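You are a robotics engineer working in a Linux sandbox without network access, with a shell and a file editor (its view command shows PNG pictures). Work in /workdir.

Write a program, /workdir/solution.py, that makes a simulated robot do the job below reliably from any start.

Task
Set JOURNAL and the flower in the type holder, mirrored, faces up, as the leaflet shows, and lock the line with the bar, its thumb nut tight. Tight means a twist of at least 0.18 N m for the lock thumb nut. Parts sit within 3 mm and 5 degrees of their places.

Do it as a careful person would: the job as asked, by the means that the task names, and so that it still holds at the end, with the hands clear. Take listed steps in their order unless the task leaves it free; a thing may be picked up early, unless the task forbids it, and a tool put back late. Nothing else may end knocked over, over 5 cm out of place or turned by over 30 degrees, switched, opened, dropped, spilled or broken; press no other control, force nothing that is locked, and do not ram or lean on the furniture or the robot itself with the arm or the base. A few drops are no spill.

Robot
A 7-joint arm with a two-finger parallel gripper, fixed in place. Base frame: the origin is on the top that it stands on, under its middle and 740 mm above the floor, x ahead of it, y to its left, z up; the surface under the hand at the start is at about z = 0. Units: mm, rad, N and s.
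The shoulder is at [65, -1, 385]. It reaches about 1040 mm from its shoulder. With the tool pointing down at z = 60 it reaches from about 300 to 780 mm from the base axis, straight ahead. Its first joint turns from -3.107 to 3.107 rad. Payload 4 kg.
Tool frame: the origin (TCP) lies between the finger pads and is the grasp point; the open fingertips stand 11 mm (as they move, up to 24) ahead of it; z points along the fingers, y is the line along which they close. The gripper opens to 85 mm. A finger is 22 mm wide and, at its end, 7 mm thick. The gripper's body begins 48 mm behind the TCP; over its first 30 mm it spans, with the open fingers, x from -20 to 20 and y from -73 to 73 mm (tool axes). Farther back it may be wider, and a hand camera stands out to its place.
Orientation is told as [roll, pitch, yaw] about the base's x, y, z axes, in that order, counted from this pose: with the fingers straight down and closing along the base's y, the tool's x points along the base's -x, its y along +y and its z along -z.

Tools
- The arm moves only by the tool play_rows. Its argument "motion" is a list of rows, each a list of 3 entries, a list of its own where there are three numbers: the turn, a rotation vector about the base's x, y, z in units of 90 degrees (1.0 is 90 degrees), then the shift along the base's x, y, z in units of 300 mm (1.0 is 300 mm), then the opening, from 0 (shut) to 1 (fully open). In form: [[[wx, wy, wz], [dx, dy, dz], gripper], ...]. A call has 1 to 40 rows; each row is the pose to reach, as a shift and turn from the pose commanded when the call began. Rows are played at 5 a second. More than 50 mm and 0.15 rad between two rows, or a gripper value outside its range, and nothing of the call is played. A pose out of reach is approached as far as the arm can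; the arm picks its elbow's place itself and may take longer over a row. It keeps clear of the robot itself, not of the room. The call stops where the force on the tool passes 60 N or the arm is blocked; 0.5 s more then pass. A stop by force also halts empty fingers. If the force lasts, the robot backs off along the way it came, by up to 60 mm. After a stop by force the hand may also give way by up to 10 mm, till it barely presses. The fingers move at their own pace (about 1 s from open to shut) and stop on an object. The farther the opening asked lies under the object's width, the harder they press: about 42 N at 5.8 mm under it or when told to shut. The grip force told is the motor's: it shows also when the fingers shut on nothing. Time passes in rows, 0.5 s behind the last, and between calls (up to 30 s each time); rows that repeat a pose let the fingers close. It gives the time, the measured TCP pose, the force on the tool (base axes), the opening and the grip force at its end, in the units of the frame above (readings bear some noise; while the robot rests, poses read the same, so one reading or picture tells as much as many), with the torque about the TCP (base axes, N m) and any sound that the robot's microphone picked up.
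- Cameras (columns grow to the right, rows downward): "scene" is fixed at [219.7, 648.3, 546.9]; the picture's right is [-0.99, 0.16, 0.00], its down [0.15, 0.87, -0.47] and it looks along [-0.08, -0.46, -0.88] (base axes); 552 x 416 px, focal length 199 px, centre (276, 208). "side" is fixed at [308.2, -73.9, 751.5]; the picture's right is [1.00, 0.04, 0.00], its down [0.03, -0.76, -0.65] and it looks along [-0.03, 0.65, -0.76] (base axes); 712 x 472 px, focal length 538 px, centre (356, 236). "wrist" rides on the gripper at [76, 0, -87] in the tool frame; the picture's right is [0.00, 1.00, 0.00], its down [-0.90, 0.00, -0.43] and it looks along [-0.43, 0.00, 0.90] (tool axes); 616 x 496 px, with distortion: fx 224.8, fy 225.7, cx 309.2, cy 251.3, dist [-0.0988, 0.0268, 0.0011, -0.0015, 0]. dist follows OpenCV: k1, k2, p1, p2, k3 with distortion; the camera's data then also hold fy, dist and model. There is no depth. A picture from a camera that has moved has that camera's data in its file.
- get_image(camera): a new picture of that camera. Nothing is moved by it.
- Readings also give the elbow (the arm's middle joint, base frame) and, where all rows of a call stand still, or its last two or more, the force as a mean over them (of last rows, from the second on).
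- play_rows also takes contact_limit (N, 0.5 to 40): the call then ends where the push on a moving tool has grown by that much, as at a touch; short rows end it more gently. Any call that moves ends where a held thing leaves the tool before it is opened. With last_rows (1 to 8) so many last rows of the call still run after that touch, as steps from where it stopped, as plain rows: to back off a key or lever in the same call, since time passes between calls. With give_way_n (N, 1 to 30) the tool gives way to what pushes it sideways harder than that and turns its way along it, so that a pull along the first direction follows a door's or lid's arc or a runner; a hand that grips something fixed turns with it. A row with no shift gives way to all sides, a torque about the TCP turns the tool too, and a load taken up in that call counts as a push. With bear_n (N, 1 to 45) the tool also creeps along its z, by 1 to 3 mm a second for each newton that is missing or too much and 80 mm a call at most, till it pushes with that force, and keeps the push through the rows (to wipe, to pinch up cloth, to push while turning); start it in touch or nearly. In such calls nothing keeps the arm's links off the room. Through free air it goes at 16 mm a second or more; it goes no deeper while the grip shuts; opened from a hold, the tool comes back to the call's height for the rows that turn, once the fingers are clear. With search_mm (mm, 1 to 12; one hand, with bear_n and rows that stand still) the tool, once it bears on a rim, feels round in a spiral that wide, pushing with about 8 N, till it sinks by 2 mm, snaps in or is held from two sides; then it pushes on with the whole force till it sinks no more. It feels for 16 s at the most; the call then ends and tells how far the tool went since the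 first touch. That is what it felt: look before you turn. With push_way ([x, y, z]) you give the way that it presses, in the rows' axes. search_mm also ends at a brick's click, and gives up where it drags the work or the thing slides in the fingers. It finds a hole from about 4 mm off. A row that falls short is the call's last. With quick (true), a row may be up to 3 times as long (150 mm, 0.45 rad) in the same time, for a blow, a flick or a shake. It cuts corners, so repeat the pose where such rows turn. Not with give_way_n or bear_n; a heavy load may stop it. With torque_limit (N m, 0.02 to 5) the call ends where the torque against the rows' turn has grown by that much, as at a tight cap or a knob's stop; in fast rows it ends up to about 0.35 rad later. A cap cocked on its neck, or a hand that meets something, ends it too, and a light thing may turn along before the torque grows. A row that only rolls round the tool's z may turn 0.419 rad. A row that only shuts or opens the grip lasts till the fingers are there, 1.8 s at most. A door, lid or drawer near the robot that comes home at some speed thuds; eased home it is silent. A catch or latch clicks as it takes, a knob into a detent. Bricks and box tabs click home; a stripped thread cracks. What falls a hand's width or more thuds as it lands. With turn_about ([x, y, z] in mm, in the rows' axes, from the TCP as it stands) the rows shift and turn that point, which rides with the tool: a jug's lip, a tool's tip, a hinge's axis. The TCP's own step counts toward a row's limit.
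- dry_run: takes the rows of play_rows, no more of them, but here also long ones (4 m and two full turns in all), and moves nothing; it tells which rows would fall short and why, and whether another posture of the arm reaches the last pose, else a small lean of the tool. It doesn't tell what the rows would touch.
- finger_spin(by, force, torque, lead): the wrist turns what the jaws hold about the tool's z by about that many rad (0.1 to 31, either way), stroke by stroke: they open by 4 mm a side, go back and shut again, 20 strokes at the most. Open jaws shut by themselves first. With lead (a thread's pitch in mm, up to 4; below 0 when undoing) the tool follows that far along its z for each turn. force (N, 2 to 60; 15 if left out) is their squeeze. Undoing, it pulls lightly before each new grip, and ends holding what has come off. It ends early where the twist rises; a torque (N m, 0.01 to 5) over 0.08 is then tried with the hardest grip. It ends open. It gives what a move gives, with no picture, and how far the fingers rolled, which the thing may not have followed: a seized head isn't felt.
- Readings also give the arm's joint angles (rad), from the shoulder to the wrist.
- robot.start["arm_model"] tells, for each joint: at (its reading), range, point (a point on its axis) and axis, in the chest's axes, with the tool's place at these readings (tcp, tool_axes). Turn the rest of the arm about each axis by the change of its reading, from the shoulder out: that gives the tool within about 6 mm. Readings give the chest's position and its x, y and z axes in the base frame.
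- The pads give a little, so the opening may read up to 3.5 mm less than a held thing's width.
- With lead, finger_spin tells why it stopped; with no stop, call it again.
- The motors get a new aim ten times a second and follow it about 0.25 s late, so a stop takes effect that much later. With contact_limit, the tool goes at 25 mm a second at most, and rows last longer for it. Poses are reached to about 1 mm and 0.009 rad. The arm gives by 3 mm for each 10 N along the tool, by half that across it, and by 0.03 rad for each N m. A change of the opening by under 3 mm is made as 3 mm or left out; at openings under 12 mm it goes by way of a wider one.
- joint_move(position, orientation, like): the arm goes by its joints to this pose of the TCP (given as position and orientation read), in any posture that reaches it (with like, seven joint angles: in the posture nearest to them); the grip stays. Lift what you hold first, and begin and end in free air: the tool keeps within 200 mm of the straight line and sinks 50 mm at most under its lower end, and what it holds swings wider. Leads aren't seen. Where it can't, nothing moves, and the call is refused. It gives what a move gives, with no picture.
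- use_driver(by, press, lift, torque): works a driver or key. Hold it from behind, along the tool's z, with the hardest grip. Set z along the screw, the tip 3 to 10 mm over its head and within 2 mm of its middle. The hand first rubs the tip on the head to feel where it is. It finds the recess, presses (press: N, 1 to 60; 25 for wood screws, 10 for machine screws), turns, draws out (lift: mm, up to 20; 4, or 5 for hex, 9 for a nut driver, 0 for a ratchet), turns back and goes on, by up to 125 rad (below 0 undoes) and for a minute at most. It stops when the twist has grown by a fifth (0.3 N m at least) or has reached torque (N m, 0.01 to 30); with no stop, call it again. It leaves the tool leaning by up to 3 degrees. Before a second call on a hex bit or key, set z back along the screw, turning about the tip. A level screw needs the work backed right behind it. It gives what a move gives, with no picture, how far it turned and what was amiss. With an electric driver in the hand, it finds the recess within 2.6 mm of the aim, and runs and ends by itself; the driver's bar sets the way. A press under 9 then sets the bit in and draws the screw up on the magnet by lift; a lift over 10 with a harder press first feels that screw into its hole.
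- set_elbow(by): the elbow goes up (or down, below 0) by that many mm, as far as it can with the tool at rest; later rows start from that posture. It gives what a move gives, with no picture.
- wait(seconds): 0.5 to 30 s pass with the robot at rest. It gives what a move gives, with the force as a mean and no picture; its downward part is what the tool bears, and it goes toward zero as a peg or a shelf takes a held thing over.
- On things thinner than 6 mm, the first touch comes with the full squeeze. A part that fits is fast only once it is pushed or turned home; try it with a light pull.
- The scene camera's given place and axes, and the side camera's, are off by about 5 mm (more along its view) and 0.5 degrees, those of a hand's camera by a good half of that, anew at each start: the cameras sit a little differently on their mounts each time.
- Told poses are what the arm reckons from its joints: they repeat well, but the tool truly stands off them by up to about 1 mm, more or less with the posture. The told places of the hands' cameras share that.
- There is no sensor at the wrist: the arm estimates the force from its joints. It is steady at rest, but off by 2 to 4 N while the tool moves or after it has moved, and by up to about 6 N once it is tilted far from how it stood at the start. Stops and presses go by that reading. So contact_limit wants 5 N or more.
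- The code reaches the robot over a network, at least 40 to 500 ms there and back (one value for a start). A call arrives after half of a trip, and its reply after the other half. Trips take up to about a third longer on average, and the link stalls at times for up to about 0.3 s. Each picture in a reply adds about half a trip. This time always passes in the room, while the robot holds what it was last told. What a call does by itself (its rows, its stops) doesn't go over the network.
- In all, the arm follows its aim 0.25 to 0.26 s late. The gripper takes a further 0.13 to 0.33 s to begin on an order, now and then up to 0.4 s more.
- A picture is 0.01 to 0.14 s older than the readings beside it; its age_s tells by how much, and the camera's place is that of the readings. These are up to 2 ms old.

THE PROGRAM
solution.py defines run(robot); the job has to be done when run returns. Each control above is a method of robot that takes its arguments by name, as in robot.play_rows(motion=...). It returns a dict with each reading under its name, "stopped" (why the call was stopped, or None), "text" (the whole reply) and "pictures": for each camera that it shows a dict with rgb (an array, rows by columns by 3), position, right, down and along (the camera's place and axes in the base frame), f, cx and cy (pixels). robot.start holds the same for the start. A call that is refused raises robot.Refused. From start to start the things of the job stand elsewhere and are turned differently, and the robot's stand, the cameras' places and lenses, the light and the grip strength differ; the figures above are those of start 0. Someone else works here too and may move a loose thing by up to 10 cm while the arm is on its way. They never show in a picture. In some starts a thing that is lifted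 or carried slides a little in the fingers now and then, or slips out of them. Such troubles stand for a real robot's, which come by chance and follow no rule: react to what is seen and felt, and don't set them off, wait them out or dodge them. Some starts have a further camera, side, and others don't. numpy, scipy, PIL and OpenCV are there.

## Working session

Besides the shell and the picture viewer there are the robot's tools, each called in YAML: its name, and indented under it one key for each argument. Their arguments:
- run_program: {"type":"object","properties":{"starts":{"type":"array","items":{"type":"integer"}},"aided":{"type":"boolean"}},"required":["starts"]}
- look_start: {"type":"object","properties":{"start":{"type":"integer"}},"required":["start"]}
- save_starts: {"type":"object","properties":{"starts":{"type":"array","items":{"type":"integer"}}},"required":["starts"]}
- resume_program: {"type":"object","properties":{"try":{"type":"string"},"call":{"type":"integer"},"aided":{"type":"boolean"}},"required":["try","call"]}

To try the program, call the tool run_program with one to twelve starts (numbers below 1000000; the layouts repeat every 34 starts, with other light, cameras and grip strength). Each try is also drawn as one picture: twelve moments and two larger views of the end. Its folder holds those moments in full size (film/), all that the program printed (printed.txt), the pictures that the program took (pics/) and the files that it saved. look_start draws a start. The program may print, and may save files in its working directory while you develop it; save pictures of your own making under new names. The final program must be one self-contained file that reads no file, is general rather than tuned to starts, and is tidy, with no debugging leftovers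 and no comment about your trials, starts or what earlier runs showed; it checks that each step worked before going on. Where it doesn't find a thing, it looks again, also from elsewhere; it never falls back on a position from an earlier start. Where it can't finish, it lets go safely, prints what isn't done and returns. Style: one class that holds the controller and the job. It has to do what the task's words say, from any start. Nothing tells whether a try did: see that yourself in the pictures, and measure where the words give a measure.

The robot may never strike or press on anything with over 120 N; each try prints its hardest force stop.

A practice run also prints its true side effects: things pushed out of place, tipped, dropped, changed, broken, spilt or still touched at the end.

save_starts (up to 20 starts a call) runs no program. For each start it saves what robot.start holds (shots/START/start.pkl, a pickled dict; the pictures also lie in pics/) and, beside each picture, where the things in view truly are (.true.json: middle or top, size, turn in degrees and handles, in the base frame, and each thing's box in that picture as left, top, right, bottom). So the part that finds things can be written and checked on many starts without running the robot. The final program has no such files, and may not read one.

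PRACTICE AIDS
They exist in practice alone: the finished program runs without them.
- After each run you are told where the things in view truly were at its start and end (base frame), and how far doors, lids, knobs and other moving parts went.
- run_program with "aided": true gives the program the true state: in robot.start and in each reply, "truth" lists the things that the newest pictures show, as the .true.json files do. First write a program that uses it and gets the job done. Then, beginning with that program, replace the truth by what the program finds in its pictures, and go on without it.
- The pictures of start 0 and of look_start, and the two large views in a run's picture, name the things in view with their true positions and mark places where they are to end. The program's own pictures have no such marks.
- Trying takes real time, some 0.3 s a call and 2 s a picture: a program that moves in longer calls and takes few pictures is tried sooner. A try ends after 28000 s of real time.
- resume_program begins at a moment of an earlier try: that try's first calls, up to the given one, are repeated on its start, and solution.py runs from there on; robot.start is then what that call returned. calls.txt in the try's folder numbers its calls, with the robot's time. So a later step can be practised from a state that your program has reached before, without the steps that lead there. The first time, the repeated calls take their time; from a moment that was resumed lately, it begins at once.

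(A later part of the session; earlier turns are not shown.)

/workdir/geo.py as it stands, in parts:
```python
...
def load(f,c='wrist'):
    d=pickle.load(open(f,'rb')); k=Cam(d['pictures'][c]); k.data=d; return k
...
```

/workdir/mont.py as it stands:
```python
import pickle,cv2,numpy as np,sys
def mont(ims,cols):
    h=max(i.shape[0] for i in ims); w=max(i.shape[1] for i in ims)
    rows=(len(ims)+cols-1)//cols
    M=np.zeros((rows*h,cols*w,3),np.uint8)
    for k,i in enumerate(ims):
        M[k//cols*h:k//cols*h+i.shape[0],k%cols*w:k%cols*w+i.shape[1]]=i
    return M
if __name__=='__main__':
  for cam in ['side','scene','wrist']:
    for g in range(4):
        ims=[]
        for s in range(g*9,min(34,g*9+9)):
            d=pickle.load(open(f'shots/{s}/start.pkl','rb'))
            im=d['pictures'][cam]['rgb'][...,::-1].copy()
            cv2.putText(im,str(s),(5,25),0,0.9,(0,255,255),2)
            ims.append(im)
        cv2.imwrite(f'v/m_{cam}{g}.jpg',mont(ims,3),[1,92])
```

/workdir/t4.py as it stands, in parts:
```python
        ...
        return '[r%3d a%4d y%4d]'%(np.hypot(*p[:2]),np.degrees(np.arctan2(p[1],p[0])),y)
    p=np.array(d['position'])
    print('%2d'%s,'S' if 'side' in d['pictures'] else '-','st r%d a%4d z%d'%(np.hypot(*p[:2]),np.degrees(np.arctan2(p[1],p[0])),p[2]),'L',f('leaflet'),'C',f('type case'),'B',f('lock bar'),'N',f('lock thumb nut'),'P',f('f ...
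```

run_program:
  starts: [46,47,48,49,50,51,52,53,54,55,56]
  aided: true

```text
start 46: the program ran to its end; ended at 16 s after 10 calls; force stops 0; side effects: none; picture: runs/008_start46/film.png
truly, at the start (base frame, mm): letter j type middle [654.0, 123.0, 17.0], turned 5.0 degrees; letter o type middle [612.0, 72.0, 17.0], turned 5.0 degrees; letter u type middle [570.0, 20.0, 17.0], turned 5.0 degrees; letter r type middle [658.0, 75.0, 17.0], turned 5.0 degrees; letter n type middle [566.0, 68.0, 17.0], turned 5.0 degrees; letter a type middle [516.0, 112.0, 17.0], turned 5.0 degrees; letter l type middle [521.0, 64.0, 17.0], turned 5.0 degrees; flower type middle [616.0, 24.0, 17.0], turned 5.0 degrees; lock bar middle [328.0, 81.0, 5.0], turned 56.0 degrees; lock thumb nut middle [291.0, 253.0, 6.0], turned -73.0 degrees; letter t type middle [525.0, 16.0, 17.0], turned 5.0 degrees; type case middle [589.0, 70.0, 6.0], turned 5.0 degrees; letter d type middle [562.0, 116.0, 17.0], turned 5.0 degrees; letter e type middle [608.0, 119.0, 17.0], turned 5.0 degrees
truly, at the end (base frame, mm): letter j type middle [654.0, 123.0, 17.0], turned 5.0 degrees; letter o type middle [612.0, 72.0, 17.0], turned 5.0 degrees; letter u type middle [570.0, 20.0, 17.0], turned 5.0 degrees; letter r type middle [658.0, 75.0, 17.0], turned 5.0 degrees; letter n type middle [566.0, 68.0, 17.0], turned 5.0 degrees; letter a type middle [516.0, 112.0, 17.0], turned 5.0 degrees; letter l type middle [521.0, 64.0, 17.0], turned 5.0 degrees; flower type middle [616.0, 24.0, 17.0], turned 5.0 degrees; lock bar middle [328.0, 81.0, 5.0], turned 56.0 degrees; lock thumb nut middle [291.0, 253.0, 6.0], turned -73.0 degrees

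start 47: the program ran to its end; ended at 15 s after 10 calls; force stops 0; side effects: none; picture: runs/008_start47/film.png
truly, at the start (base frame, mm): letter j type middle [809.0, 135.0, 17.0], turned -36.0 degrees; letter o type middle [744.0, 124.0, 17.0], turned -36.0 degrees; letter u type middle [678.0, 112.0, 17.0], turned -36.0 degrees; letter r type middle [781.0, 96.0, 17.0], turned -36.0 degrees; letter n type middle [707.0, 151.0, 17.0], turned -36.0 degrees; letter a type middle [698.0, 217.0, 17.0], turned -36.0 degrees; letter l type middle [670.0, 178.0, 17.0], turned -36.0 degrees; flower type middle [715.0, 85.0, 17.0], turned -36.0 degrees; lock bar middle [275.0, 313.0, 5.0], turned -46.0 degrees; lock thumb nut middle [239.0, 51.0, 6.0], turned -1.0 degrees
truly, at the end (base frame, mm): letter j type middle [809.0, 135.0, 17.0], turned -36.0 degrees; letter o type middle [744.0, 124.0, 17.0], turned -36.0 degrees; letter u type middle [678.0, 112.0, 17.0], turned -36.0 degrees; letter r type middle [781.0, 96.0, 17.0], turned -36.0 degrees; letter n type middle [707.0, 151.0, 17.0], turned -36.0 degrees; letter a type middle [698.0, 217.0, 17.0], turned -36.0 degrees; letter l type middle [670.0, 178.0, 17.0], turned -36.0 degrees; flower type middle [715.0, 85.0, 17.0], turned -36.0 degrees; lock bar middle [275.0, 313.0, 5.0], turned -46.0 degrees; lock thumb nut middle [239.0, 51.0, 6.0], turned -1.0 degrees

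start 48: the program ran to its end; ended at 14 s after 10 calls; force stops 0; side effects: none; picture: runs/008_start48/film.png
truly, at the start (base frame, mm): letter j type middle [417.0, -104.0, 17.0], turned -126.0 degrees; letter o type middle [406.0, -38.0, 17.0], turned -126.0 degrees; letter u type middle [394.0, 27.0, 17.0], turned -126.0 degrees; letter r type middle [378.0, -75.0, 17.0], turned -126.0 degrees; letter n type middle [433.0, -1.0, 17.0], turned -126.0 degrees; letter a type middle [499.0, 8.0, 17.0], turned -126.0 degrees; letter l type middle [460.0, 36.0, 17.0], turned -126.0 degrees; flower type middle [367.0, -10.0, 17.0], turned -126.0 degrees; lock bar middle [580.0, 442.0, 5.0], turned 62.0 degrees; lock thumb nut middle [504.0, 255.0, 6.0], turned -47.0 degrees; letter e type middle [444.0, -67.0, 17.0], turned -126.0 degrees; letter d type middle [471.0, -30.0, 17.0], turned -126.0 degrees; type case middle [419.0, -20.0, 6.0], turned -126.0 degrees; letter t type middle [421.0, 64.0, 17.0], turned -126.0 degrees; cotton reel middle [478.0, -407.0, 28.0], turned -135.0 degrees; cotton reel middle [393.0, -421.0, 28.0], turned -135.0 degrees
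truly, at the end (base frame, mm): letter j type middle [417.0, -104.0, 17.0], turned -126.0 degrees; letter o type middle [406.0, -38.0, 17.0], turned -126.0 degrees; letter u type middle [394.0, 27.0, 17.0], turned -126.0 degrees; letter r type middle [378.0, -75.0, 17.0], turned -126.0 degrees; letter n type middle [433.0, -1.0, 17.0], turned -126.0 degrees; letter a type middle [499.0, 8.0, 17.0], turned -126.0 degrees; letter l type middle [460.0, 36.0, 17.0], turned -126.0 degrees; flower type middle [367.0, -10.0, 17.0], turned -126.0 degrees; lock bar middle [580.0, 442.0, 5.0], turned 62.0 degrees; lock thumb nut middle [504.0, 255.0, 6.0], turned -47.0 degrees; cotton reel middle [393.0, -421.0, 28.0], turned -135.0 degrees; cotton reel middle [478.0, -407.0, 28.0], turned -135.0 degrees

start 49: the program ran to its end; ended at 15 s after 10 calls; force stops 0; side effects: none; picture: runs/008_start49/film.png
truly, at the start (base frame, mm): letter j type middle [614.0, 226.0, 17.0], turned 33.0 degrees; letter o type middle [601.0, 161.0, 17.0], turned 33.0 degrees; letter u type middle [588.0, 96.0, 17.0], turned 33.0 degrees; letter r type middle [639.0, 186.0, 17.0], turned 33.0 degrees; letter n type middle [562.0, 136.0, 17.0], turned 33.0 degrees; letter a type middle [497.0, 152.0, 17.0], turned 33.0 degrees; letter l type middle [523.0, 112.0, 17.0], turned 33.0 degrees; flower type middle [626.0, 121.0, 17.0], turned 33.0 degrees; lock bar middle [343.0, 350.0, 5.0], turned 77.0 degrees; lock thumb nut middle [469.0, 385.0, 6.0], turned 122.0 degrees; letter d type middle [536.0, 177.0, 17.0], turned 33.0 degrees; leaflet middle [472.0, 550.0, 133.0], turned -2.0 degrees; letter e type middle [575.0, 202.0, 17.0], turned 33.0 degrees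; type case middle [581.0, 149.0, 6.0], turned 33.0 degrees; letter t type middle [549.0, 71.0, 17.0], turned 33.0 degrees
truly, at the end (base frame, mm): letter j type middle [614.0, 226.0, 17.0], turned 33.0 degrees; letter o type middle [601.0, 161.0, 17.0], turned 33.0 degrees; letter u type middle [588.0, 96.0, 17.0], turned 33.0 degrees; letter r type middle [639.0, 186.0, 17.0], turned 33.0 degrees; letter n type middle [562.0, 136.0, 17.0], turned 33.0 degrees; letter a type middle [497.0, 152.0, 17.0], turned 33.0 degrees; letter l type middle [523.0, 112.0, 17.0], turned 33.0 degrees; flower type middle [626.0, 121.0, 17.0], turned 33.0 degrees; lock bar middle [343.0, 350.0, 5.0], turned 77.0 degrees; lock thumb nut middle [469.0, 385.0, 6.0], turned 122.0 degrees; letter t type middle [549.0, 71.0, 17.0], turned 33.0 degrees; letter d type middle [536.0, 177.0, 17.0], turned 33.0 degrees; type case middle [581.0, 149.0, 6.0], turned 33.0 degrees; letter e type middle [575.0, 202.0, 17.0], turned 33.0 degrees

start 50: the program ran to its end; ended at 13 s after 10 calls; force stops 0; side effects: none; picture: runs/008_start50/film.png
truly, at the start (base frame, mm): letter j type middle [759.0, -101.0, 17.0], turned 24.0 degrees; letter o type middle [737.0, -164.0, 17.0], turned 24.0 degrees; letter u type middle [714.0, -226.0, 17.0], turned 24.0 degrees; letter r type middle [779.0, -145.0, 17.0], turned 24.0 degrees; letter n type middle [694.0, -182.0, 17.0], turned 24.0 degrees; letter a type middle [633.0, -157.0, 17.0], turned 24.0 degrees; letter l type middle [652.0, -201.0, 17.0], turned 24.0 degrees; flower type middle [756.0, -208.0, 17.0], turned 24.0 degrees; lock bar middle [532.0, -135.0, 5.0], turned 48.0 degrees; lock thumb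 nut middle [260.0, -91.0, 6.0], turned -42.0 degrees; leaflet middle [677.0, 280.0, 133.0], turned 7.0 degrees; foil proof board middle [190.0, 186.0, 2.0], turned 6.0 degrees
truly, at the end (base frame, mm): letter j type middle [759.0, -101.0, 17.0], turned 24.0 degrees; letter o type middle [737.0, -164.0, 17.0], turned 24.0 degrees; letter u type middle [714.0, -226.0, 17.0], turned 24.0 degrees; letter r type middle [779.0, -145.0, 17.0], turned 24.0 degrees; letter n type middle [694.0, -182.0, 17.0], turned 24.0 degrees; letter a type middle [633.0, -157.0, 17.0], turned 24.0 degrees; letter l type middle [652.0, -201.0, 17.0], turned 24.0 degrees; flower type middle [756.0, -208.0, 17.0], turned 24.0 degrees; lock bar middle [532.0, -135.0, 5.0], turned 48.0 degrees; lock thumb nut middle [260.0, -91.0, 6.0], turned -42.0 degrees; letter d type middle [675.0, -138.0, 17.0], turned 24.0 degrees

start 51: the program ran to its end; ended at 14 s after 10 calls; force stops 0; side effects: none; picture: runs/008_start51/film.png
truly, at the start (base frame, mm): letter j type middle [789.0, 198.0, 17.0], turned 31.0 degrees; letter o type middle [774.0, 133.0, 17.0], turned 31.0 degrees; letter u type middle [759.0, 69.0, 17.0], turned 31.0 degrees; letter r type middle [813.0, 157.0, 17.0], turned 31.0 degrees; letter n type middle [734.0, 110.0, 17.0], turned 31.0 degrees; letter a type middle [670.0, 128.0, 17.0], turned 31.0 degrees; letter l type middle [695.0, 86.0, 17.0], turned 31.0 degrees; flower type middle [798.0, 92.0, 17.0], turned 31.0 degrees; lock bar middle [289.0, 300.0, 5.0], turned -121.0 degrees; lock thumb nut middle [467.0, 325.0, 6.0], turned -73.0 degrees; leaflet middle [498.0, 553.0, 133.0], turned 7.0 degrees; letter d type middle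 [710.0, 151.0, 17.0], turned 31.0 degrees; letter e type middle [749.0, 175.0, 17.0], turned 31.0 degrees
truly, at the end (base frame, mm): letter j type middle [789.0, 198.0, 17.0], turned 31.0 degrees; letter o type middle [774.0, 133.0, 17.0], turned 31.0 degrees; letter u type middle [759.0, 69.0, 17.0], turned 31.0 degrees; letter r type middle [813.0, 157.0, 17.0], turned 31.0 degrees; letter n type middle [734.0, 110.0, 17.0], turned 31.0 degrees; letter a type middle [670.0, 128.0, 17.0], turned 31.0 degrees; letter l type middle [695.0, 86.0, 17.0], turned 31.0 degrees; flower type middle [798.0, 92.0, 17.0], turned 31.0 degrees; lock bar middle [289.0, 300.0, 5.0], turned -121.0 degrees; lock thumb nut middle [467.0, 325.0, 6.0], turned -73.0 degrees

start 52: the program ran to its end; ended at 15 s after 10 calls; force stops 0; side effects: none; picture: runs/008_start52/film.png
truly, at the start (base frame, mm): letter j type middle [723.0, 128.0, 17.0], turned -37.0 degrees; letter o type middle [657.0, 118.0, 17.0], turned -37.0 degrees; letter u type middle [591.0, 107.0, 17.0], turned -37.0 degrees; letter r type middle [694.0, 90.0, 17.0], turned -37.0 degrees; letter n type middle [620.0, 145.0, 17.0], turned -37.0 degrees; letter a type middle [612.0, 211.0, 17.0], turned -37.0 degrees; letter l type middle [584.0, 173.0, 17.0], turned -37.0 degrees; flower type middle [628.0, 79.0, 17.0], turned -37.0 degrees; lock bar middle [397.0, 364.0, 5.0], turned 42.0 degrees; lock thumb nut middle [186.0, 332.0, 6.0], turned 84.0 degrees; letter t type middle [555.0, 135.0, 17.0], turned -37.0 degrees; type case middle [639.0, 131.0, 6.0], turned -37.0 degrees
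truly, at the end (base frame, mm): letter j type middle [723.0, 128.0, 17.0], turned -37.0 degrees; letter o type middle [657.0, 118.0, 17.0], turned -37.0 degrees; letter u type middle [591.0, 107.0, 17.0], turned -37.0 degrees; letter r type middle [694.0, 90.0, 17.0], turned -37.0 degrees; letter n type middle [620.0, 145.0, 17.0], turned -37.0 degrees; letter a type middle [612.0, 211.0, 17.0], turned -37.0 degrees; letter l type middle [584.0, 173.0, 17.0], turned -37.0 degrees; flower type middle [628.0, 79.0, 17.0], turned -37.0 degrees; lock bar middle [397.0, 364.0, 5.0], turned 42.0 degrees; lock thumb nut middle [186.0, 332.0, 6.0], turned 84.0 degrees

start 53: the program ran to its end; ended at 15 s after 10 calls; force stops 0; side effects: none; picture: runs/008_start53/film.png
truly, at the start (base frame, mm): letter j type middle [791.0, 242.0, 17.0], turned 12.0 degrees; letter o type middle [755.0, 186.0, 17.0], turned 12.0 degrees; letter u type middle [720.0, 130.0, 17.0], turned 12.0 degrees; letter r type middle [800.0, 195.0, 17.0], turned 12.0 degrees; letter n type middle [710.0, 177.0, 17.0], turned 12.0 degrees; letter a type middle [655.0, 215.0, 17.0], turned 12.0 degrees; letter l type middle [665.0, 168.0, 17.0], turned 12.0 degrees; flower type middle [765.0, 139.0, 17.0], turned 12.0 degrees; lock bar middle [220.0, 321.0, 5.0], turned 75.0 degrees; lock thumb nut middle [342.0, 74.0, 6.0], turned -50.0 degrees; leaflet middle [536.0, 543.0, 133.0], turned -16.0 degrees; letter d type middle [700.0, 224.0, 17.0], turned 12.0 degrees; letter t type middle [675.0, 121.0, 17.0], turned 12.0 degrees; letter e type middle [746.0, 233.0, 17.0], turned 12.0 degrees; type case middle [733.0, 182.0, 6.0], turned 12.0 degrees
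truly, at the end (base frame, mm): letter j type middle [791.0, 242.0, 17.0], turned 12.0 degrees; letter o type middle [755.0, 186.0, 17.0], turned 12.0 degrees; letter u type middle [720.0, 130.0, 17.0], turned 12.0 degrees; letter r type middle [800.0, 195.0, 17.0], turned 12.0 degrees; letter n type middle [710.0, 177.0, 17.0], turned 12.0 degrees; letter a type middle [655.0, 215.0, 17.0], turned 12.0 degrees; letter l type middle [665.0, 168.0, 17.0], turned 12.0 degrees; flower type middle [765.0, 139.0, 17.0], turned 12.0 degrees; lock bar middle [220.0, 321.0, 5.0], turned 75.0 degrees; lock thumb nut middle [342.0, 74.0, 6.0], turned -50.0 degrees; letter t type middle [675.0, 121.0, 17.0], turned 12.0 degrees

start 54: the program ran to its end; ended at 16 s after 10 calls; force stops 0; side effects: none; picture: runs/008_start54/film.png
truly, at the start (base frame, mm): letter j type middle [788.0, 283.0, 17.0], turned -19.0 degrees; letter o type middle [729.0, 252.0, 17.0], turned -19.0 degrees; letter u type middle [670.0, 221.0, 17.0], turned -19.0 degrees; letter r type middle [773.0, 237.0, 17.0], turned -19.0 degrees; letter n type middle [686.0, 266.0, 17.0], turned -19.0 degrees; letter a type middle [657.0, 327.0, 17.0], turned -19.0 degrees; letter l type middle [642.0, 281.0, 17.0], turned -19.0 degrees; flower type middle [714.0, 206.0, 17.0], turned -19.0 degrees; lock bar middle [473.0, 329.0, 5.0], turned 59.0 degrees; lock thumb nut middle [391.0, 32.0, 6.0], turned 82.0 degrees; letter t type middle [627.0, 236.0, 17.0], turned -19.0 degrees; type case middle [707.0, 259.0, 6.0], turned -19.0 degrees; letter d type middle [701.0, 312.0, 17.0], turned -19.0 degrees; letter e type middle [744.0, 297.0, 17.0], turned -19.0 degrees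; leaflet middle [426.0, 508.0, 133.0], turned -3.0 degrees
truly, at the end (base frame, mm): letter j type middle [788.0, 283.0, 17.0], turned -19.0 degrees; letter o type middle [729.0, 252.0, 17.0], turned -19.0 degrees; letter u type middle [670.0, 221.0, 17.0], turned -19.0 degrees; letter r type middle [773.0, 237.0, 17.0], turned -19.0 degrees; letter n type middle [686.0, 266.0, 17.0], turned -19.0 degrees; letter a type middle [657.0, 327.0, 17.0], turned -19.0 degrees; letter l type middle [642.0, 281.0, 17.0], turned -19.0 degrees; flower type middle [714.0, 206.0, 17.0], turned -19.0 degrees; lock bar middle [473.0, 329.0, 5.0], turned 59.0 degrees; lock thumb nut middle [391.0, 32.0, 6.0], turned 82.0 degrees

start 55: the program ran to its end; ended at 15 s after 10 calls; force stops 0; side effects: none; picture: runs/008_start55/film.png
truly, at the start (base frame, mm): letter j type middle [731.0, 97.0, 17.0], turned 27.0 degrees; letter o type middle [711.0, 34.0, 17.0], turned 27.0 degrees; letter u type middle [692.0, -30.0, 17.0], turned 27.0 degrees; letter r type middle [752.0, 54.0, 17.0], turned 27.0 degrees; letter n type middle [670.0, 13.0, 17.0], turned 27.0 degrees; letter a type middle [607.0, 35.0, 17.0], turned 27.0 degrees; letter l type middle [629.0, -8.0, 17.0], turned 27.0 degrees; flower type middle [733.0, -9.0, 17.0], turned 27.0 degrees; lock bar middle [335.0, 73.0, 5.0], turned -53.0 degrees; lock thumb nut middle [244.0, 72.0, 6.0], turned 130.0 degrees; letter t type middle [651.0, -51.0, 17.0], turned 27.0 degrees; letter d type middle [648.0, 56.0, 17.0], turned 27.0 degrees; type case middle [691.0, 23.0, 6.0], turned 27.0 degrees
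truly, at the end (base frame, mm): letter j type middle [731.0, 97.0, 17.0], turned 27.0 degrees; letter o type middle [711.0, 34.0, 17.0], turned 27.0 degrees; letter u type middle [692.0, -30.0, 17.0], turned 27.0 degrees; letter r type middle [752.0, 54.0, 17.0], turned 27.0 degrees; letter n type middle [670.0, 13.0, 17.0], turned 27.0 degrees; letter a type middle [607.0, 35.0, 17.0], turned 27.0 degrees; letter l type middle [629.0, -8.0, 17.0], turned 27.0 degrees; flower type middle [733.0, -9.0, 17.0], turned 27.0 degrees; lock bar middle [335.0, 73.0, 5.0], turned -53.0 degrees; lock thumb nut middle [244.0, 72.0, 6.0], turned 130.0 degrees

start 56: the program ran to its end; ended at 15 s after 10 calls; force stops 0; side effects: none; picture: runs/008_start56/film.png
truly, at the start (base frame, mm): letter j type middle [730.0, 86.0, 17.0], turned 3.0 degrees; letter o type middle [687.0, 36.0, 17.0], turned 3.0 degrees; letter u type middle [643.0, -15.0, 17.0], turned 3.0 degrees; letter r type middle [733.0, 38.0, 17.0], turned 3.0 degrees; letter n type middle [641.0, 33.0, 17.0], turned 3.0 degrees; letter a type middle [592.0, 78.0, 17.0], turned 3.0 degrees; letter l type middle [595.0, 30.0, 17.0], turned 3.0 degrees; flower type middle [689.0, -12.0, 17.0], turned 3.0 degrees; lock bar middle [329.0, 65.0, 5.0], turned 177.0 degrees; lock thumb nut middle [391.0, -11.0, 6.0], turned 5.0 degrees; leaflet middle [444.0, 367.0, 133.0], turned -6.0 degrees; letter d type middle [638.0, 81.0, 17.0], turned 3.0 degrees; letter e type middle [684.0, 83.0, 17.0], turned 3.0 degrees; letter t type middle [597.0, -18.0, 17.0], turned 3.0 degrees; type case middle [664.0, 34.0, 6.0], turned 3.0 degrees
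truly, at the end (base frame, mm): letter j type middle [730.0, 86.0, 17.0], turned 3.0 degrees; letter o type middle [687.0, 36.0, 17.0], turned 3.0 degrees; letter u type middle [643.0, -15.0, 17.0], turned 3.0 degrees; letter r type middle [733.0, 38.0, 17.0], turned 3.0 degrees; letter n type middle [641.0, 33.0, 17.0], turned 3.0 degrees; letter a type middle [592.0, 78.0, 17.0], turned 3.0 degrees; letter l type middle [595.0, 30.0, 17.0], turned 3.0 degrees; flower type middle [689.0, -12.0, 17.0], turned 3.0 degrees; lock bar middle [329.0, 65.0, 5.0], turned 177.0 degrees; lock thumb nut middle [391.0, -11.0, 6.0], turned 5.0 degrees; letter t type middle [597.0, -18.0, 17.0], turned 3.0 degrees; letter d type middle [638.0, 81.0, 17.0], turned 3.0 degrees; type case middle [664.0, 34.0, 6.0], turned 3.0 degrees
```

run_program:
  starts: [57,58,59,60,61,62,63,64,65,66,67]
  aided: true

```text
start 57: the program ran to its end; ended at 15 s after 10 calls; force stops 0; side effects: none; picture: runs/009_start57/film.png
truly, at the start (base frame, mm): letter j type middle [790.0, 236.0, 17.0], turned 13.0 degrees; letter o type middle [755.0, 179.0, 17.0], turned 13.0 degrees; letter u type middle [721.0, 122.0, 17.0], turned 13.0 degrees; letter r type middle [800.0, 189.0, 17.0], turned 13.0 degrees; letter n type middle [711.0, 169.0, 17.0], turned 13.0 degrees; letter a type middle [655.0, 206.0, 17.0], turned 13.0 degrees; letter l type middle [666.0, 159.0, 17.0], turned 13.0 degrees; flower type middle [766.0, 132.0, 17.0], turned 13.0 degrees; lock bar middle [332.0, 411.0, 5.0], turned -166.0 degrees; lock thumb nut middle [422.0, 111.0, 6.0], turned 139.0 degrees; letter t type middle [676.0, 112.0, 17.0], turned 13.0 degrees; letter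 d type middle [700.0, 216.0, 17.0], turned 13.0 degrees; type case middle [733.0, 174.0, 6.0], turned 13.0 degrees; letter e type middle [745.0, 226.0, 17.0], turned 13.0 degrees
truly, at the end (base frame, mm): letter j type middle [790.0, 236.0, 17.0], turned 13.0 degrees; letter o type middle [755.0, 179.0, 17.0], turned 13.0 degrees; letter u type middle [721.0, 122.0, 17.0], turned 13.0 degrees; letter r type middle [800.0, 189.0, 17.0], turned 13.0 degrees; letter n type middle [711.0, 169.0, 17.0], turned 13.0 degrees; letter a type middle [655.0, 206.0, 17.0], turned 13.0 degrees; letter l type middle [666.0, 159.0, 17.0], turned 13.0 degrees; flower type middle [766.0, 132.0, 17.0], turned 13.0 degrees; lock bar middle [332.0, 411.0, 5.0], turned -166.0 degrees; lock thumb nut middle [422.0, 111.0, 6.0], turned 139.0 degrees

start 58: the program ran to its end; ended at 16 s after 10 calls; force stops 0; side effects: none; picture: runs/009_start58/film.png
truly, at the start (base frame, mm): letter j type middle [708.0, 332.0, 17.0], turned -10.0 degrees; letter o type middle [655.0, 293.0, 17.0], turned -10.0 degrees; letter u type middle [601.0, 253.0, 17.0], turned -10.0 degrees; letter r type middle [700.0, 285.0, 17.0], turned -10.0 degrees; letter n type middle [609.0, 300.0, 17.0], turned -10.0 degrees; letter a type middle [572.0, 356.0, 17.0], turned -10.0 degrees; letter l type middle [564.0, 308.0, 17.0], turned -10.0 degrees; flower type middle [647.0, 245.0, 17.0], turned -10.0 degrees; lock bar middle [254.0, 152.0, 5.0], turned 39.0 degrees; lock thumb nut middle [236.0, 371.0, 6.0], turned -9.0 degrees; letter t type middle [556.0, 261.0, 17.0], turned -10.0 degrees; letter d type middle [618.0, 348.0, 17.0], turned -10.0 degrees; type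 case middle [632.0, 297.0, 6.0], turned -10.0 degrees; letter e type middle [663.0, 340.0, 17.0], turned -10.0 degrees; leaflet middle [425.0, 584.0, 133.0], turned 6.0 degrees
truly, at the end (base frame, mm): letter j type middle [708.0, 332.0, 17.0], turned -10.0 degrees; letter o type middle [655.0, 293.0, 17.0], turned -10.0 degrees; letter u type middle [601.0, 253.0, 17.0], turned -10.0 degrees; letter r type middle [700.0, 285.0, 17.0], turned -10.0 degrees; letter n type middle [609.0, 300.0, 17.0], turned -10.0 degrees; letter a type middle [572.0, 356.0, 17.0], turned -10.0 degrees; letter l type middle [564.0, 308.0, 17.0], turned -10.0 degrees; flower type middle [647.0, 245.0, 17.0], turned -10.0 degrees; lock bar middle [254.0, 152.0, 5.0], turned 39.0 degrees; lock thumb nut middle [236.0, 371.0, 6.0], turned -9.0 degrees

start 59: the program ran to its end; ended at 20 s after 10 calls; force stops 0; side effects: none; picture: runs/009_start59/film.png
truly, at the start (base frame, mm): letter j type middle [798.0, 253.0, 17.0], turned 17.0 degrees; letter o type middle [768.0, 194.0, 17.0], turned 17.0 degrees; letter u type middle [739.0, 134.0, 17.0], turned 17.0 degrees; letter r type middle [812.0, 207.0, 17.0], turned 17.0 degrees; letter n type middle [724.0, 180.0, 17.0], turned 17.0 degrees; letter a type middle [666.0, 213.0, 17.0], turned 17.0 degrees; letter l type middle [680.0, 167.0, 17.0], turned 17.0 degrees; flower type middle [782.0, 148.0, 17.0], turned 17.0 degrees; lock bar middle [262.0, 247.0, 5.0], turned 163.0 degrees; lock thumb nut middle [241.0, 343.0, 6.0], turned -164.0 degrees; letter t type middle [695.0, 121.0, 17.0], turned 17.0 degrees; letter d type middle [710.0, 226.0, 17.0], turned 17.0 degrees; type case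 middle [746.0, 187.0, 6.0], turned 17.0 degrees; letter e type middle [754.0, 240.0, 17.0], turned 17.0 degrees
truly, at the end (base frame, mm): letter j type middle [798.0, 253.0, 17.0], turned 17.0 degrees; letter o type middle [768.0, 194.0, 17.0], turned 17.0 degrees; letter u type middle [739.0, 134.0, 17.0], turned 17.0 degrees; letter r type middle [812.0, 207.0, 17.0], turned 17.0 degrees; letter n type middle [724.0, 180.0, 17.0], turned 17.0 degrees; letter a type middle [666.0, 213.0, 17.0], turned 17.0 degrees; letter l type middle [680.0, 167.0, 17.0], turned 17.0 degrees; flower type middle [782.0, 148.0, 17.0], turned 17.0 degrees; lock bar middle [262.0, 247.0, 5.0], turned 163.0 degrees; lock thumb nut middle [241.0, 343.0, 6.0], turned -164.0 degrees

start 60: the program ran to its end; ended at 18 s after 10 calls; force stops 0; side effects: none; picture: runs/009_start60/film.png
truly, at the start (base frame, mm): letter j type middle [813.0, 177.0, 17.0], turned 2.0 degrees; letter o type middle [768.0, 127.0, 17.0], turned 2.0 degrees; letter u type middle [724.0, 78.0, 17.0], turned 2.0 degrees; letter r type middle [814.0, 129.0, 17.0], turned 2.0 degrees; letter n type middle [722.0, 126.0, 17.0], turned 2.0 degrees; letter a type middle [675.0, 172.0, 17.0], turned 2.0 degrees; letter l type middle [676.0, 124.0, 17.0], turned 2.0 degrees; flower type middle [770.0, 79.0, 17.0], turned 2.0 degrees; lock bar middle [286.0, 291.0, 5.0], turned 178.0 degrees; lock thumb nut middle [411.0, 300.0, 6.0], turned -71.0 degrees
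truly, at the end (base frame, mm): letter j type middle [813.0, 177.0, 17.0], turned 2.0 degrees; letter o type middle [768.0, 127.0, 17.0], turned 2.0 degrees; letter u type middle [724.0, 78.0, 17.0], turned 2.0 degrees; letter r type middle [814.0, 129.0, 17.0], turned 2.0 degrees; letter n type middle [722.0, 126.0, 17.0], turned 2.0 degrees; letter a type middle [675.0, 172.0, 17.0], turned 2.0 degrees; letter l type middle [676.0, 124.0, 17.0], turned 2.0 degrees; flower type middle [770.0, 79.0, 17.0], turned 2.0 degrees; lock bar middle [286.0, 291.0, 5.0], turned 178.0 degrees; lock thumb nut middle [411.0, 300.0, 6.0], turned -71.0 degrees

start 61: the program ran to its end; ended at 16 s after 10 calls; force stops 0; side effects: none; picture: runs/009_start61/film.png
truly, at the start (base frame, mm): letter j type middle [814.0, 39.0, 17.0], turned -34.0 degrees; letter o type middle [749.0, 25.0, 17.0], turned -34.0 degrees; letter u type middle [684.0, 11.0, 17.0], turned -34.0 degrees; letter r type middle [787.0, -1.0, 17.0], turned -34.0 degrees; letter n type middle [711.0, 51.0, 17.0], turned -34.0 degrees; letter a type middle [699.0, 116.0, 17.0], turned -34.0 degrees; letter l type middle [672.0, 76.0, 17.0], turned -34.0 degrees; flower type middle [722.0, -15.0, 17.0], turned -34.0 degrees; lock bar middle [366.0, 30.0, 5.0], turned 125.0 degrees; lock thumb nut middle [372.0, 287.0, 6.0], turned -65.0 degrees; leaflet middle [530.0, 452.0, 133.0], turned -5.0 degrees
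truly, at the end (base frame, mm): letter j type middle [814.0, 39.0, 17.0], turned -34.0 degrees; letter o type middle [749.0, 25.0, 17.0], turned -34.0 degrees; letter u type middle [684.0, 11.0, 17.0], turned -34.0 degrees; letter r type middle [787.0, -1.0, 17.0], turned -34.0 degrees; letter n type middle [711.0, 51.0, 17.0], turned -34.0 degrees; letter a type middle [699.0, 116.0, 17.0], turned -34.0 degrees; letter l type middle [672.0, 76.0, 17.0], turned -34.0 degrees; flower type middle [722.0, -15.0, 17.0], turned -34.0 degrees; lock bar middle [366.0, 30.0, 5.0], turned 125.0 degrees; lock thumb nut middle [372.0, 287.0, 6.0], turned -65.0 degrees; letter t type middle [646.0, 36.0, 17.0], turned -34.0 degrees

start 62: the program ran to its end; ended at 17 s after 10 calls; force stops 0; side effects: none; picture: runs/009_start62/film.png
truly, at the start (base frame, mm): letter j type middle [765.0, 368.0, 17.0], turned -1.0 degrees; letter o type middle [718.0, 321.0, 17.0], turned -1.0 degrees; letter u type middle [671.0, 273.0, 17.0], turned -1.0 degrees; letter r type middle [764.0, 320.0, 17.0], turned -1.0 degrees; letter n type middle [672.0, 321.0, 17.0], turned -1.0 degrees; letter a type middle [627.0, 370.0, 17.0], turned -1.0 degrees; letter l type middle [626.0, 322.0, 17.0], turned -1.0 degrees; flower type middle [717.0, 273.0, 17.0], turned -1.0 degrees; lock bar middle [446.0, 381.0, 5.0], turned -39.0 degrees; lock thumb nut middle [160.0, 99.0, 6.0], turned -90.0 degrees; letter t type middle [625.0, 274.0, 17.0], turned -1.0 degrees
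truly, at the end (base frame, mm): letter j type middle [765.0, 368.0, 17.0], turned -1.0 degrees; letter o type middle [718.0, 321.0, 17.0], turned -1.0 degrees; letter u type middle [671.0, 273.0, 17.0], turned -1.0 degrees; letter r type middle [764.0, 320.0, 17.0], turned -1.0 degrees; letter n type middle [672.0, 321.0, 17.0], turned -1.0 degrees; letter a type middle [627.0, 370.0, 17.0], turned -1.0 degrees; letter l type middle [626.0, 322.0, 17.0], turned -1.0 degrees; flower type middle [717.0, 273.0, 17.0], turned -1.0 degrees; lock bar middle [446.0, 381.0, 5.0], turned -39.0 degrees; lock thumb nut middle [160.0, 99.0, 6.0], turned -90.0 degrees

start 63: the program ran to its end; ended at 17 s after 10 calls; force stops 0; side effects: none; picture: runs/009_start63/film.png
truly, at the start (base frame, mm): letter j type middle [744.0, 244.0, 17.0], turned 13.0 degrees; letter o type middle [711.0, 187.0, 17.0], turned 13.0 degrees; letter u type middle [677.0, 130.0, 17.0], turned 13.0 degrees; letter r type middle [755.0, 198.0, 17.0], turned 13.0 degrees; letter n type middle [666.0, 177.0, 17.0], turned 13.0 degrees; letter a type middle [610.0, 213.0, 17.0], turned 13.0 degrees; letter l type middle [621.0, 166.0, 17.0], turned 13.0 degrees; flower type middle [722.0, 141.0, 17.0], turned 13.0 degrees; lock bar middle [367.0, 307.0, 5.0], turned 161.0 degrees; lock thumb nut middle [447.0, 110.0, 6.0], turned 26.0 degrees; letter t type middle [632.0, 120.0, 17.0], turned 13.0 degrees
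truly, at the end (base frame, mm): letter j type middle [744.0, 244.0, 17.0], turned 13.0 degrees; letter o type middle [711.0, 187.0, 17.0], turned 13.0 degrees; letter u type middle [677.0, 130.0, 17.0], turned 13.0 degrees; letter r type middle [755.0, 198.0, 17.0], turned 13.0 degrees; letter n type middle [666.0, 177.0, 17.0], turned 13.0 degrees; letter a type middle [610.0, 213.0, 17.0], turned 13.0 degrees; letter l type middle [621.0, 166.0, 17.0], turned 13.0 degrees; flower type middle [722.0, 141.0, 17.0], turned 13.0 degrees; lock bar middle [367.0, 307.0, 5.0], turned 161.0 degrees; lock thumb nut middle [447.0, 110.0, 6.0], turned 26.0 degrees

start 64: the program ran to its end; ended at 15 s after 10 calls; force stops 0; side effects: none; picture: runs/009_start64/film.png
truly, at the start (base frame, mm): letter j type middle [709.0, 204.0, 17.0], turned -4.0 degrees; letter o type middle [659.0, 160.0, 17.0], turned -4.0 degrees; letter u type middle [610.0, 116.0, 17.0], turned -4.0 degrees; letter r type middle [705.0, 157.0, 17.0], turned -4.0 degrees; letter n type middle [613.0, 164.0, 17.0], turned -4.0 degrees; letter a type middle [571.0, 215.0, 17.0], turned -4.0 degrees; letter l type middle [568.0, 167.0, 17.0], turned -4.0 degrees; flower type middle [656.0, 112.0, 17.0], turned -4.0 degrees; lock bar middle [227.0, 408.0, 5.0], turned 116.0 degrees; lock thumb nut middle [264.0, 300.0, 6.0], turned 84.0 degrees; leaflet middle [505.0, 504.0, 133.0], turned -6.0 degrees; letter d type middle [617.0, 212.0, 17.0], turned -4.0 degrees; letter t type middle [564.0, 119.0, 17.0], turned -4.0 degrees; letter e type middle [663.0, 208.0, 17.0], turned -4.0 degrees; type case middle [636.0, 162.0, 6.0], turned -4.0 degrees
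truly, at the end (base frame, mm): letter j type middle [709.0, 204.0, 17.0], turned -4.0 degrees; letter o type middle [659.0, 160.0, 17.0], turned -4.0 degrees; letter u type middle [610.0, 116.0, 17.0], turned -4.0 degrees; letter r type middle [705.0, 157.0, 17.0], turned -4.0 degrees; letter n type middle [613.0, 164.0, 17.0], turned -4.0 degrees; letter a type middle [571.0, 215.0, 17.0], turned -4.0 degrees; letter l type middle [568.0, 167.0, 17.0], turned -4.0 degrees; flower type middle [656.0, 112.0, 17.0], turned -4.0 degrees; lock bar middle [227.0, 408.0, 5.0], turned 116.0 degrees; lock thumb nut middle [264.0, 300.0, 6.0], turned 84.0 degrees; letter t type middle [564.0, 119.0, 17.0], turned -4.0 degrees

start 65: the program ran to its end; ended at 16 s after 10 calls; force stops 0; side effects: none; picture: runs/009_start65/film.png
truly, at the start (base frame, mm): letter j type middle [684.0, 262.0, 17.0], turned 6.0 degrees; letter o type middle [643.0, 210.0, 17.0], turned 6.0 degrees; letter u type middle [602.0, 157.0, 17.0], turned 6.0 degrees; letter r type middle [689.0, 214.0, 17.0], turned 6.0 degrees; letter n type middle [598.0, 205.0, 17.0], turned 6.0 degrees; letter a type middle [547.0, 248.0, 17.0], turned 6.0 degrees; letter l type middle [552.0, 200.0, 17.0], turned 6.0 degrees; flower type middle [648.0, 162.0, 17.0], turned 6.0 degrees; lock bar middle [240.0, 256.0, 5.0], turned -67.0 degrees; lock thumb nut middle [189.0, 143.0, 6.0], turned 103.0 degrees; letter t type middle [557.0, 153.0, 17.0], turned 6.0 degrees
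truly, at the end (base frame, mm): letter j type middle [684.0, 262.0, 17.0], turned 6.0 degrees; letter o type middle [643.0, 210.0, 17.0], turned 6.0 degrees; letter u type middle [602.0, 157.0, 17.0], turned 6.0 degrees; letter r type middle [689.0, 214.0, 17.0], turned 6.0 degrees; letter n type middle [598.0, 205.0, 17.0], turned 6.0 degrees; letter a type middle [547.0, 248.0, 17.0], turned 6.0 degrees; letter l type middle [552.0, 200.0, 17.0], turned 6.0 degrees; flower type middle [648.0, 162.0, 17.0], turned 6.0 degrees; lock bar middle [240.0, 256.0, 5.0], turned -67.0 degrees; lock thumb nut middle [189.0, 143.0, 6.0], turned 103.0 degrees

start 66: the program ran to its end; ended at 17 s after 10 calls; force stops 0; side effects: none; picture: runs/009_start66/film.png
truly, at the start (base frame, mm): letter j type middle [799.0, 190.0, 17.0], turned -32.0 degrees; letter o type middle [735.0, 174.0, 17.0], turned -32.0 degrees; letter u type middle [670.0, 158.0, 17.0], turned -32.0 degrees; letter r type middle [774.0, 149.0, 17.0], turned -32.0 degrees; letter n type middle [696.0, 198.0, 17.0], turned -32.0 degrees; letter a type middle [683.0, 263.0, 17.0], turned -32.0 degrees; letter l type middle [657.0, 223.0, 17.0], turned -32.0 degrees; flower type middle [709.0, 133.0, 17.0], turned -32.0 degrees; lock bar middle [309.0, 341.0, 5.0], turned -60.0 degrees; lock thumb nut middle [315.0, 133.0, 6.0], turned -39.0 degrees
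truly, at the end (base frame, mm): letter j type middle [799.0, 190.0, 17.0], turned -32.0 degrees; letter o type middle [735.0, 174.0, 17.0], turned -32.0 degrees; letter u type middle [670.0, 158.0, 17.0], turned -32.0 degrees; letter r type middle [774.0, 149.0, 17.0], turned -32.0 degrees; letter n type middle [696.0, 198.0, 17.0], turned -32.0 degrees; letter a type middle [683.0, 263.0, 17.0], turned -32.0 degrees; letter l type middle [657.0, 223.0, 17.0], turned -32.0 degrees; flower type middle [709.0, 133.0, 17.0], turned -32.0 degrees; lock bar middle [309.0, 341.0, 5.0], turned -60.0 degrees; lock thumb nut middle [315.0, 133.0, 6.0], turned -39.0 degrees

start 67: the program ran to its end; ended at 13 s after 10 calls; force stops 0; side effects: none; picture: runs/009_start67/film.png
truly, at the start (base frame, mm): letter j type middle [304.0, -750.0, 17.0], turned -94.0 degrees; letter o type middle [259.0, -701.0, 17.0], turned -94.0 degrees; letter u type middle [214.0, -653.0, 17.0], turned -94.0 degrees; letter r type middle [256.0, -747.0, 17.0], turned -94.0 degrees; letter n type middle [262.0, -656.0, 17.0], turned -94.0 degrees; letter a type middle [312.0, -613.0, 17.0], turned -94.0 degrees; letter l type middle [265.0, -610.0, 17.0], turned -94.0 degrees; flower type middle [211.0, -698.0, 17.0], turned -94.0 degrees; lock bar middle [157.0, -212.0, 5.0], turned 139.0 degrees; lock thumb nut middle [394.0, -344.0, 6.0], turned 78.0 degrees
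truly, at the end (base frame, mm): letter j type middle [304.0, -750.0, 17.0], turned -94.0 degrees; letter o type middle [259.0, -701.0, 17.0], turned -94.0 degrees; letter u type middle [214.0, -653.0, 17.0], turned -94.0 degrees; letter r type middle [256.0, -747.0, 17.0], turned -94.0 degrees; letter n type middle [262.0, -656.0, 17.0], turned -94.0 degrees; letter a type middle [312.0, -613.0, 17.0], turned -94.0 degrees; letter l type middle [265.0, -610.0, 17.0], turned -94.0 degrees; flower type middle [211.0, -698.0, 17.0], turned -94.0 degrees; lock bar middle [157.0, -212.0, 5.0], turned 139.0 degrees; lock thumb nut middle [394.0, -344.0, 6.0], turned 78.0 degrees
```

```bash
cd /workdir && cat > data.py <<'E'
import glob,pickle,re,numpy as np
def rdir(s):
    return sorted(glob.glob(f'/workdir/runs/00[789]_start{s}'))[0]
def survey(s):
    return [pickle.load(open(f'{rdir(s)}/s{i}.pkl','rb')) for i in range(3)]
def truth_of(s):
    T={}
    for d in survey(s):
        for t in d.get('truth',[]): T[t['name']]=t
    return T
E
grep -l blocked runs/00[89]*/log.txt; grep -h "blocked\|out of reach" runs/00[89]*/log.txt | grep -v set_elbow | cut -c1-200
python - <<'E'
from data import *
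import cv2
from mont import mont
ims=[]
for s in range(34,68):
    best=None
    for d in survey(s):
        p=d['pictures']['wrist']; az=np.arctan2(p['position'][1],p['position'][0]); T=truth_of(s)
        c=np.mean([T[n]['centre'] for n in ['letter n type','lock bar','lock thumb nut']],0); e=abs(az-np.arctan2(c[1],c[0]))
        if best is None or e<best[0]: best=(e,p['rgb'][:330,80:540,::-1].copy())
    cv2.putText(best[1],str(s),(5,25),0,0.8,(0,255,255),2); ims.append(best[1])
cv2.imwrite('v/a.jpg',mont(ims[:16],4),[1,92]); cv2.imwrite('v/b.jpg',mont(ims[16:32],4),[1,92])
E
```

```text
runs/008_start50/log.txt
9.8 go [277. 392. 400.] err [ 147.  -176.9   -0.6] [  -7    1 -496] [-1.0, 0.0, 0.6] 85.2 0.1 stopped in row 3: the arm was blocked (hand on something outside); the commanded pose is now the measured 
```

View /workdir/v/a.jpg

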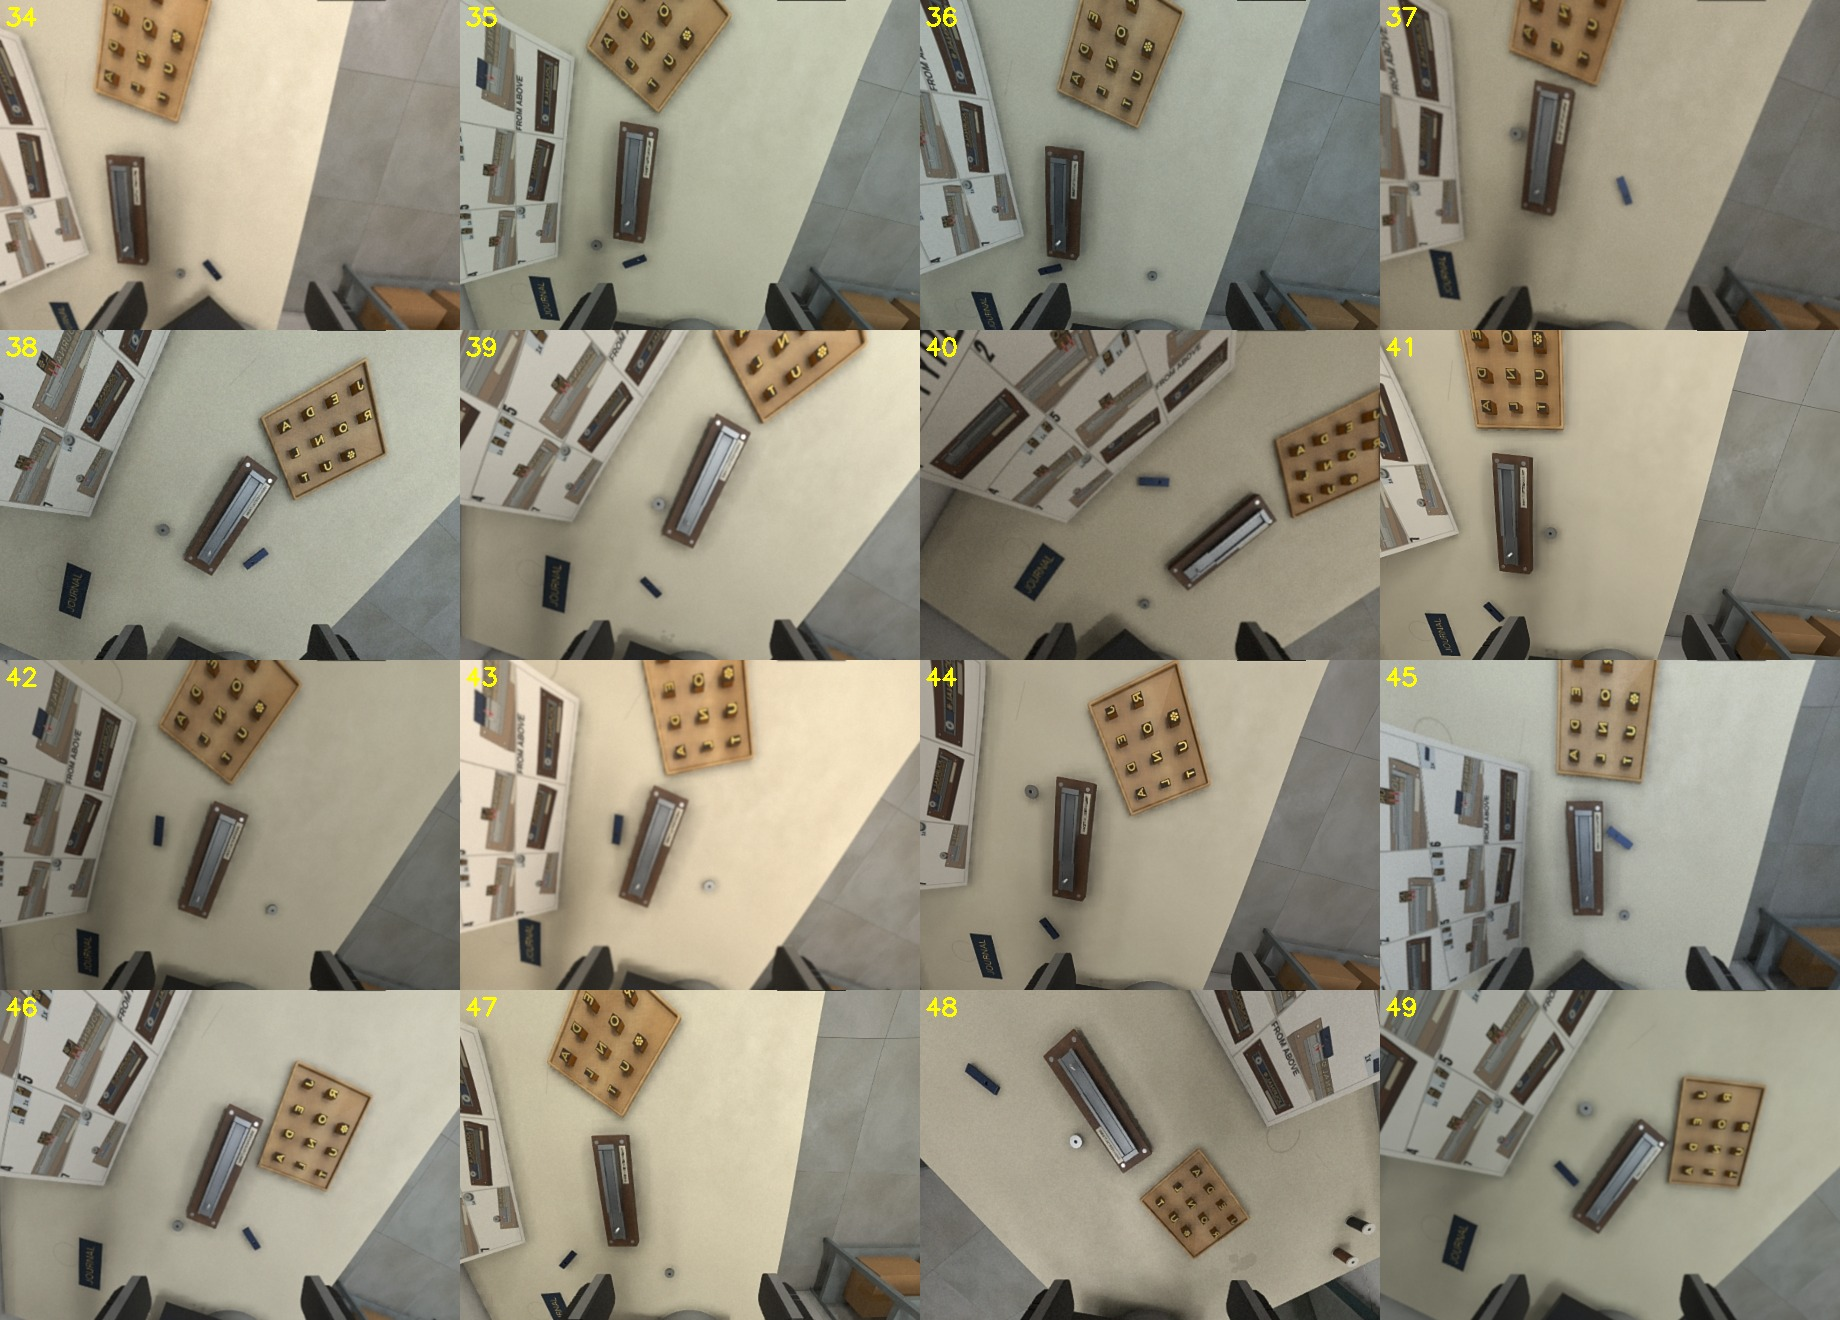

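```bash
cd /workdir && cat runs/008_start50/log.txt | cut -c1-260; ls runs/008_start50/film; cat runs/008_start50/calls.txt | cut -c1-200
```

```text
1.0 go [413.4 202.6 400. ] err [-0.4 -0.2  0.4] [ 0 -2 -2] [-1.0, -0.3, 1.0] 85.2 0.0  
3.7 go [431.  211.2 400. ] err [ 0.1 -0.2  0.3] [ 3  3 -1] [-1.8, 0.4, 1.1] 85.2 0.2  
6.5 go [431.  211.2 400. ] err [-0.  -0.   0.3] [4 0 1] [-1.6, -0.1, 0.6] 85.2 0.1  
[0.429, 0.298, -0.112, 1.525, 0.03, 1.318, -0.087]
set_elbow {'by': 200} 7.5 [431.0, 211.2, 400.1] [-0.003, 0.002, -2.683] [-1.6, -0.1, 0.6] [0.02, -0.25, -0.08] 85.2 None ['out of reach, approached as far as the arm can: row 1'] ['out of reach, approached as far as the arm can']
[0.429, 0.298, -0.112, 1.525, 0.031, 1.318, -0.086] [174.0, 46.0, 787.0]
8.5 go [431.  211.2 400. ] err [0.1 0.1 0.1] [-4  4 -5] [-1.6, -0.2, 1.1] 85.2 0.0  
[0.435, 0.304, -0.11, 1.517, 0.035, 1.328, -0.099]
9.8 go [277. 392. 400.] err [ 147.  -176.9   -0.6] [  -7    1 -496] [-1.0, 0.0, 0.6] 85.2 0.1 stopped in row 3: the arm was blocked (hand on something outside); the commanded pose is now the measured one ['the wrist leant on something, up to 45 N', 'hardest pr
[0.447, 0.297, -0.117, 1.531, 0.04, 1.323, -0.11]
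12.3 go [479.5 -21.3 400. ] err [ 0.4  0.9 -0.3] [3 5 4] [-0.6, -0.7, 0.8] 85.2 0.1  ['the wrist leant on something, up to 8 N', 'hardest press of base, trunk or arm so far: 40 N', 'stops so far: 1']
[0.035, 0.283, 0.12, 1.546, -0.038, 1.321, 0.049]
00_0s.png
01_0s.png
02_7s.png
03_7s.png
04_7s.png
05_7s.png
06_12s.png
07_12s.png
08_12s.png
09_12s.png
10_13s.png
11_13s.png
1 1.0 s play_rows
2 3.7 s play_rows
3 6.5 s play_rows
4 7.5 s set_elbow
5 8.5 s play_rows
6 8.7 s get_image
7 9.8 s play_rows
8 10.0 s get_image
9 12.3 s play_rows
10 12.4 s get_image
```

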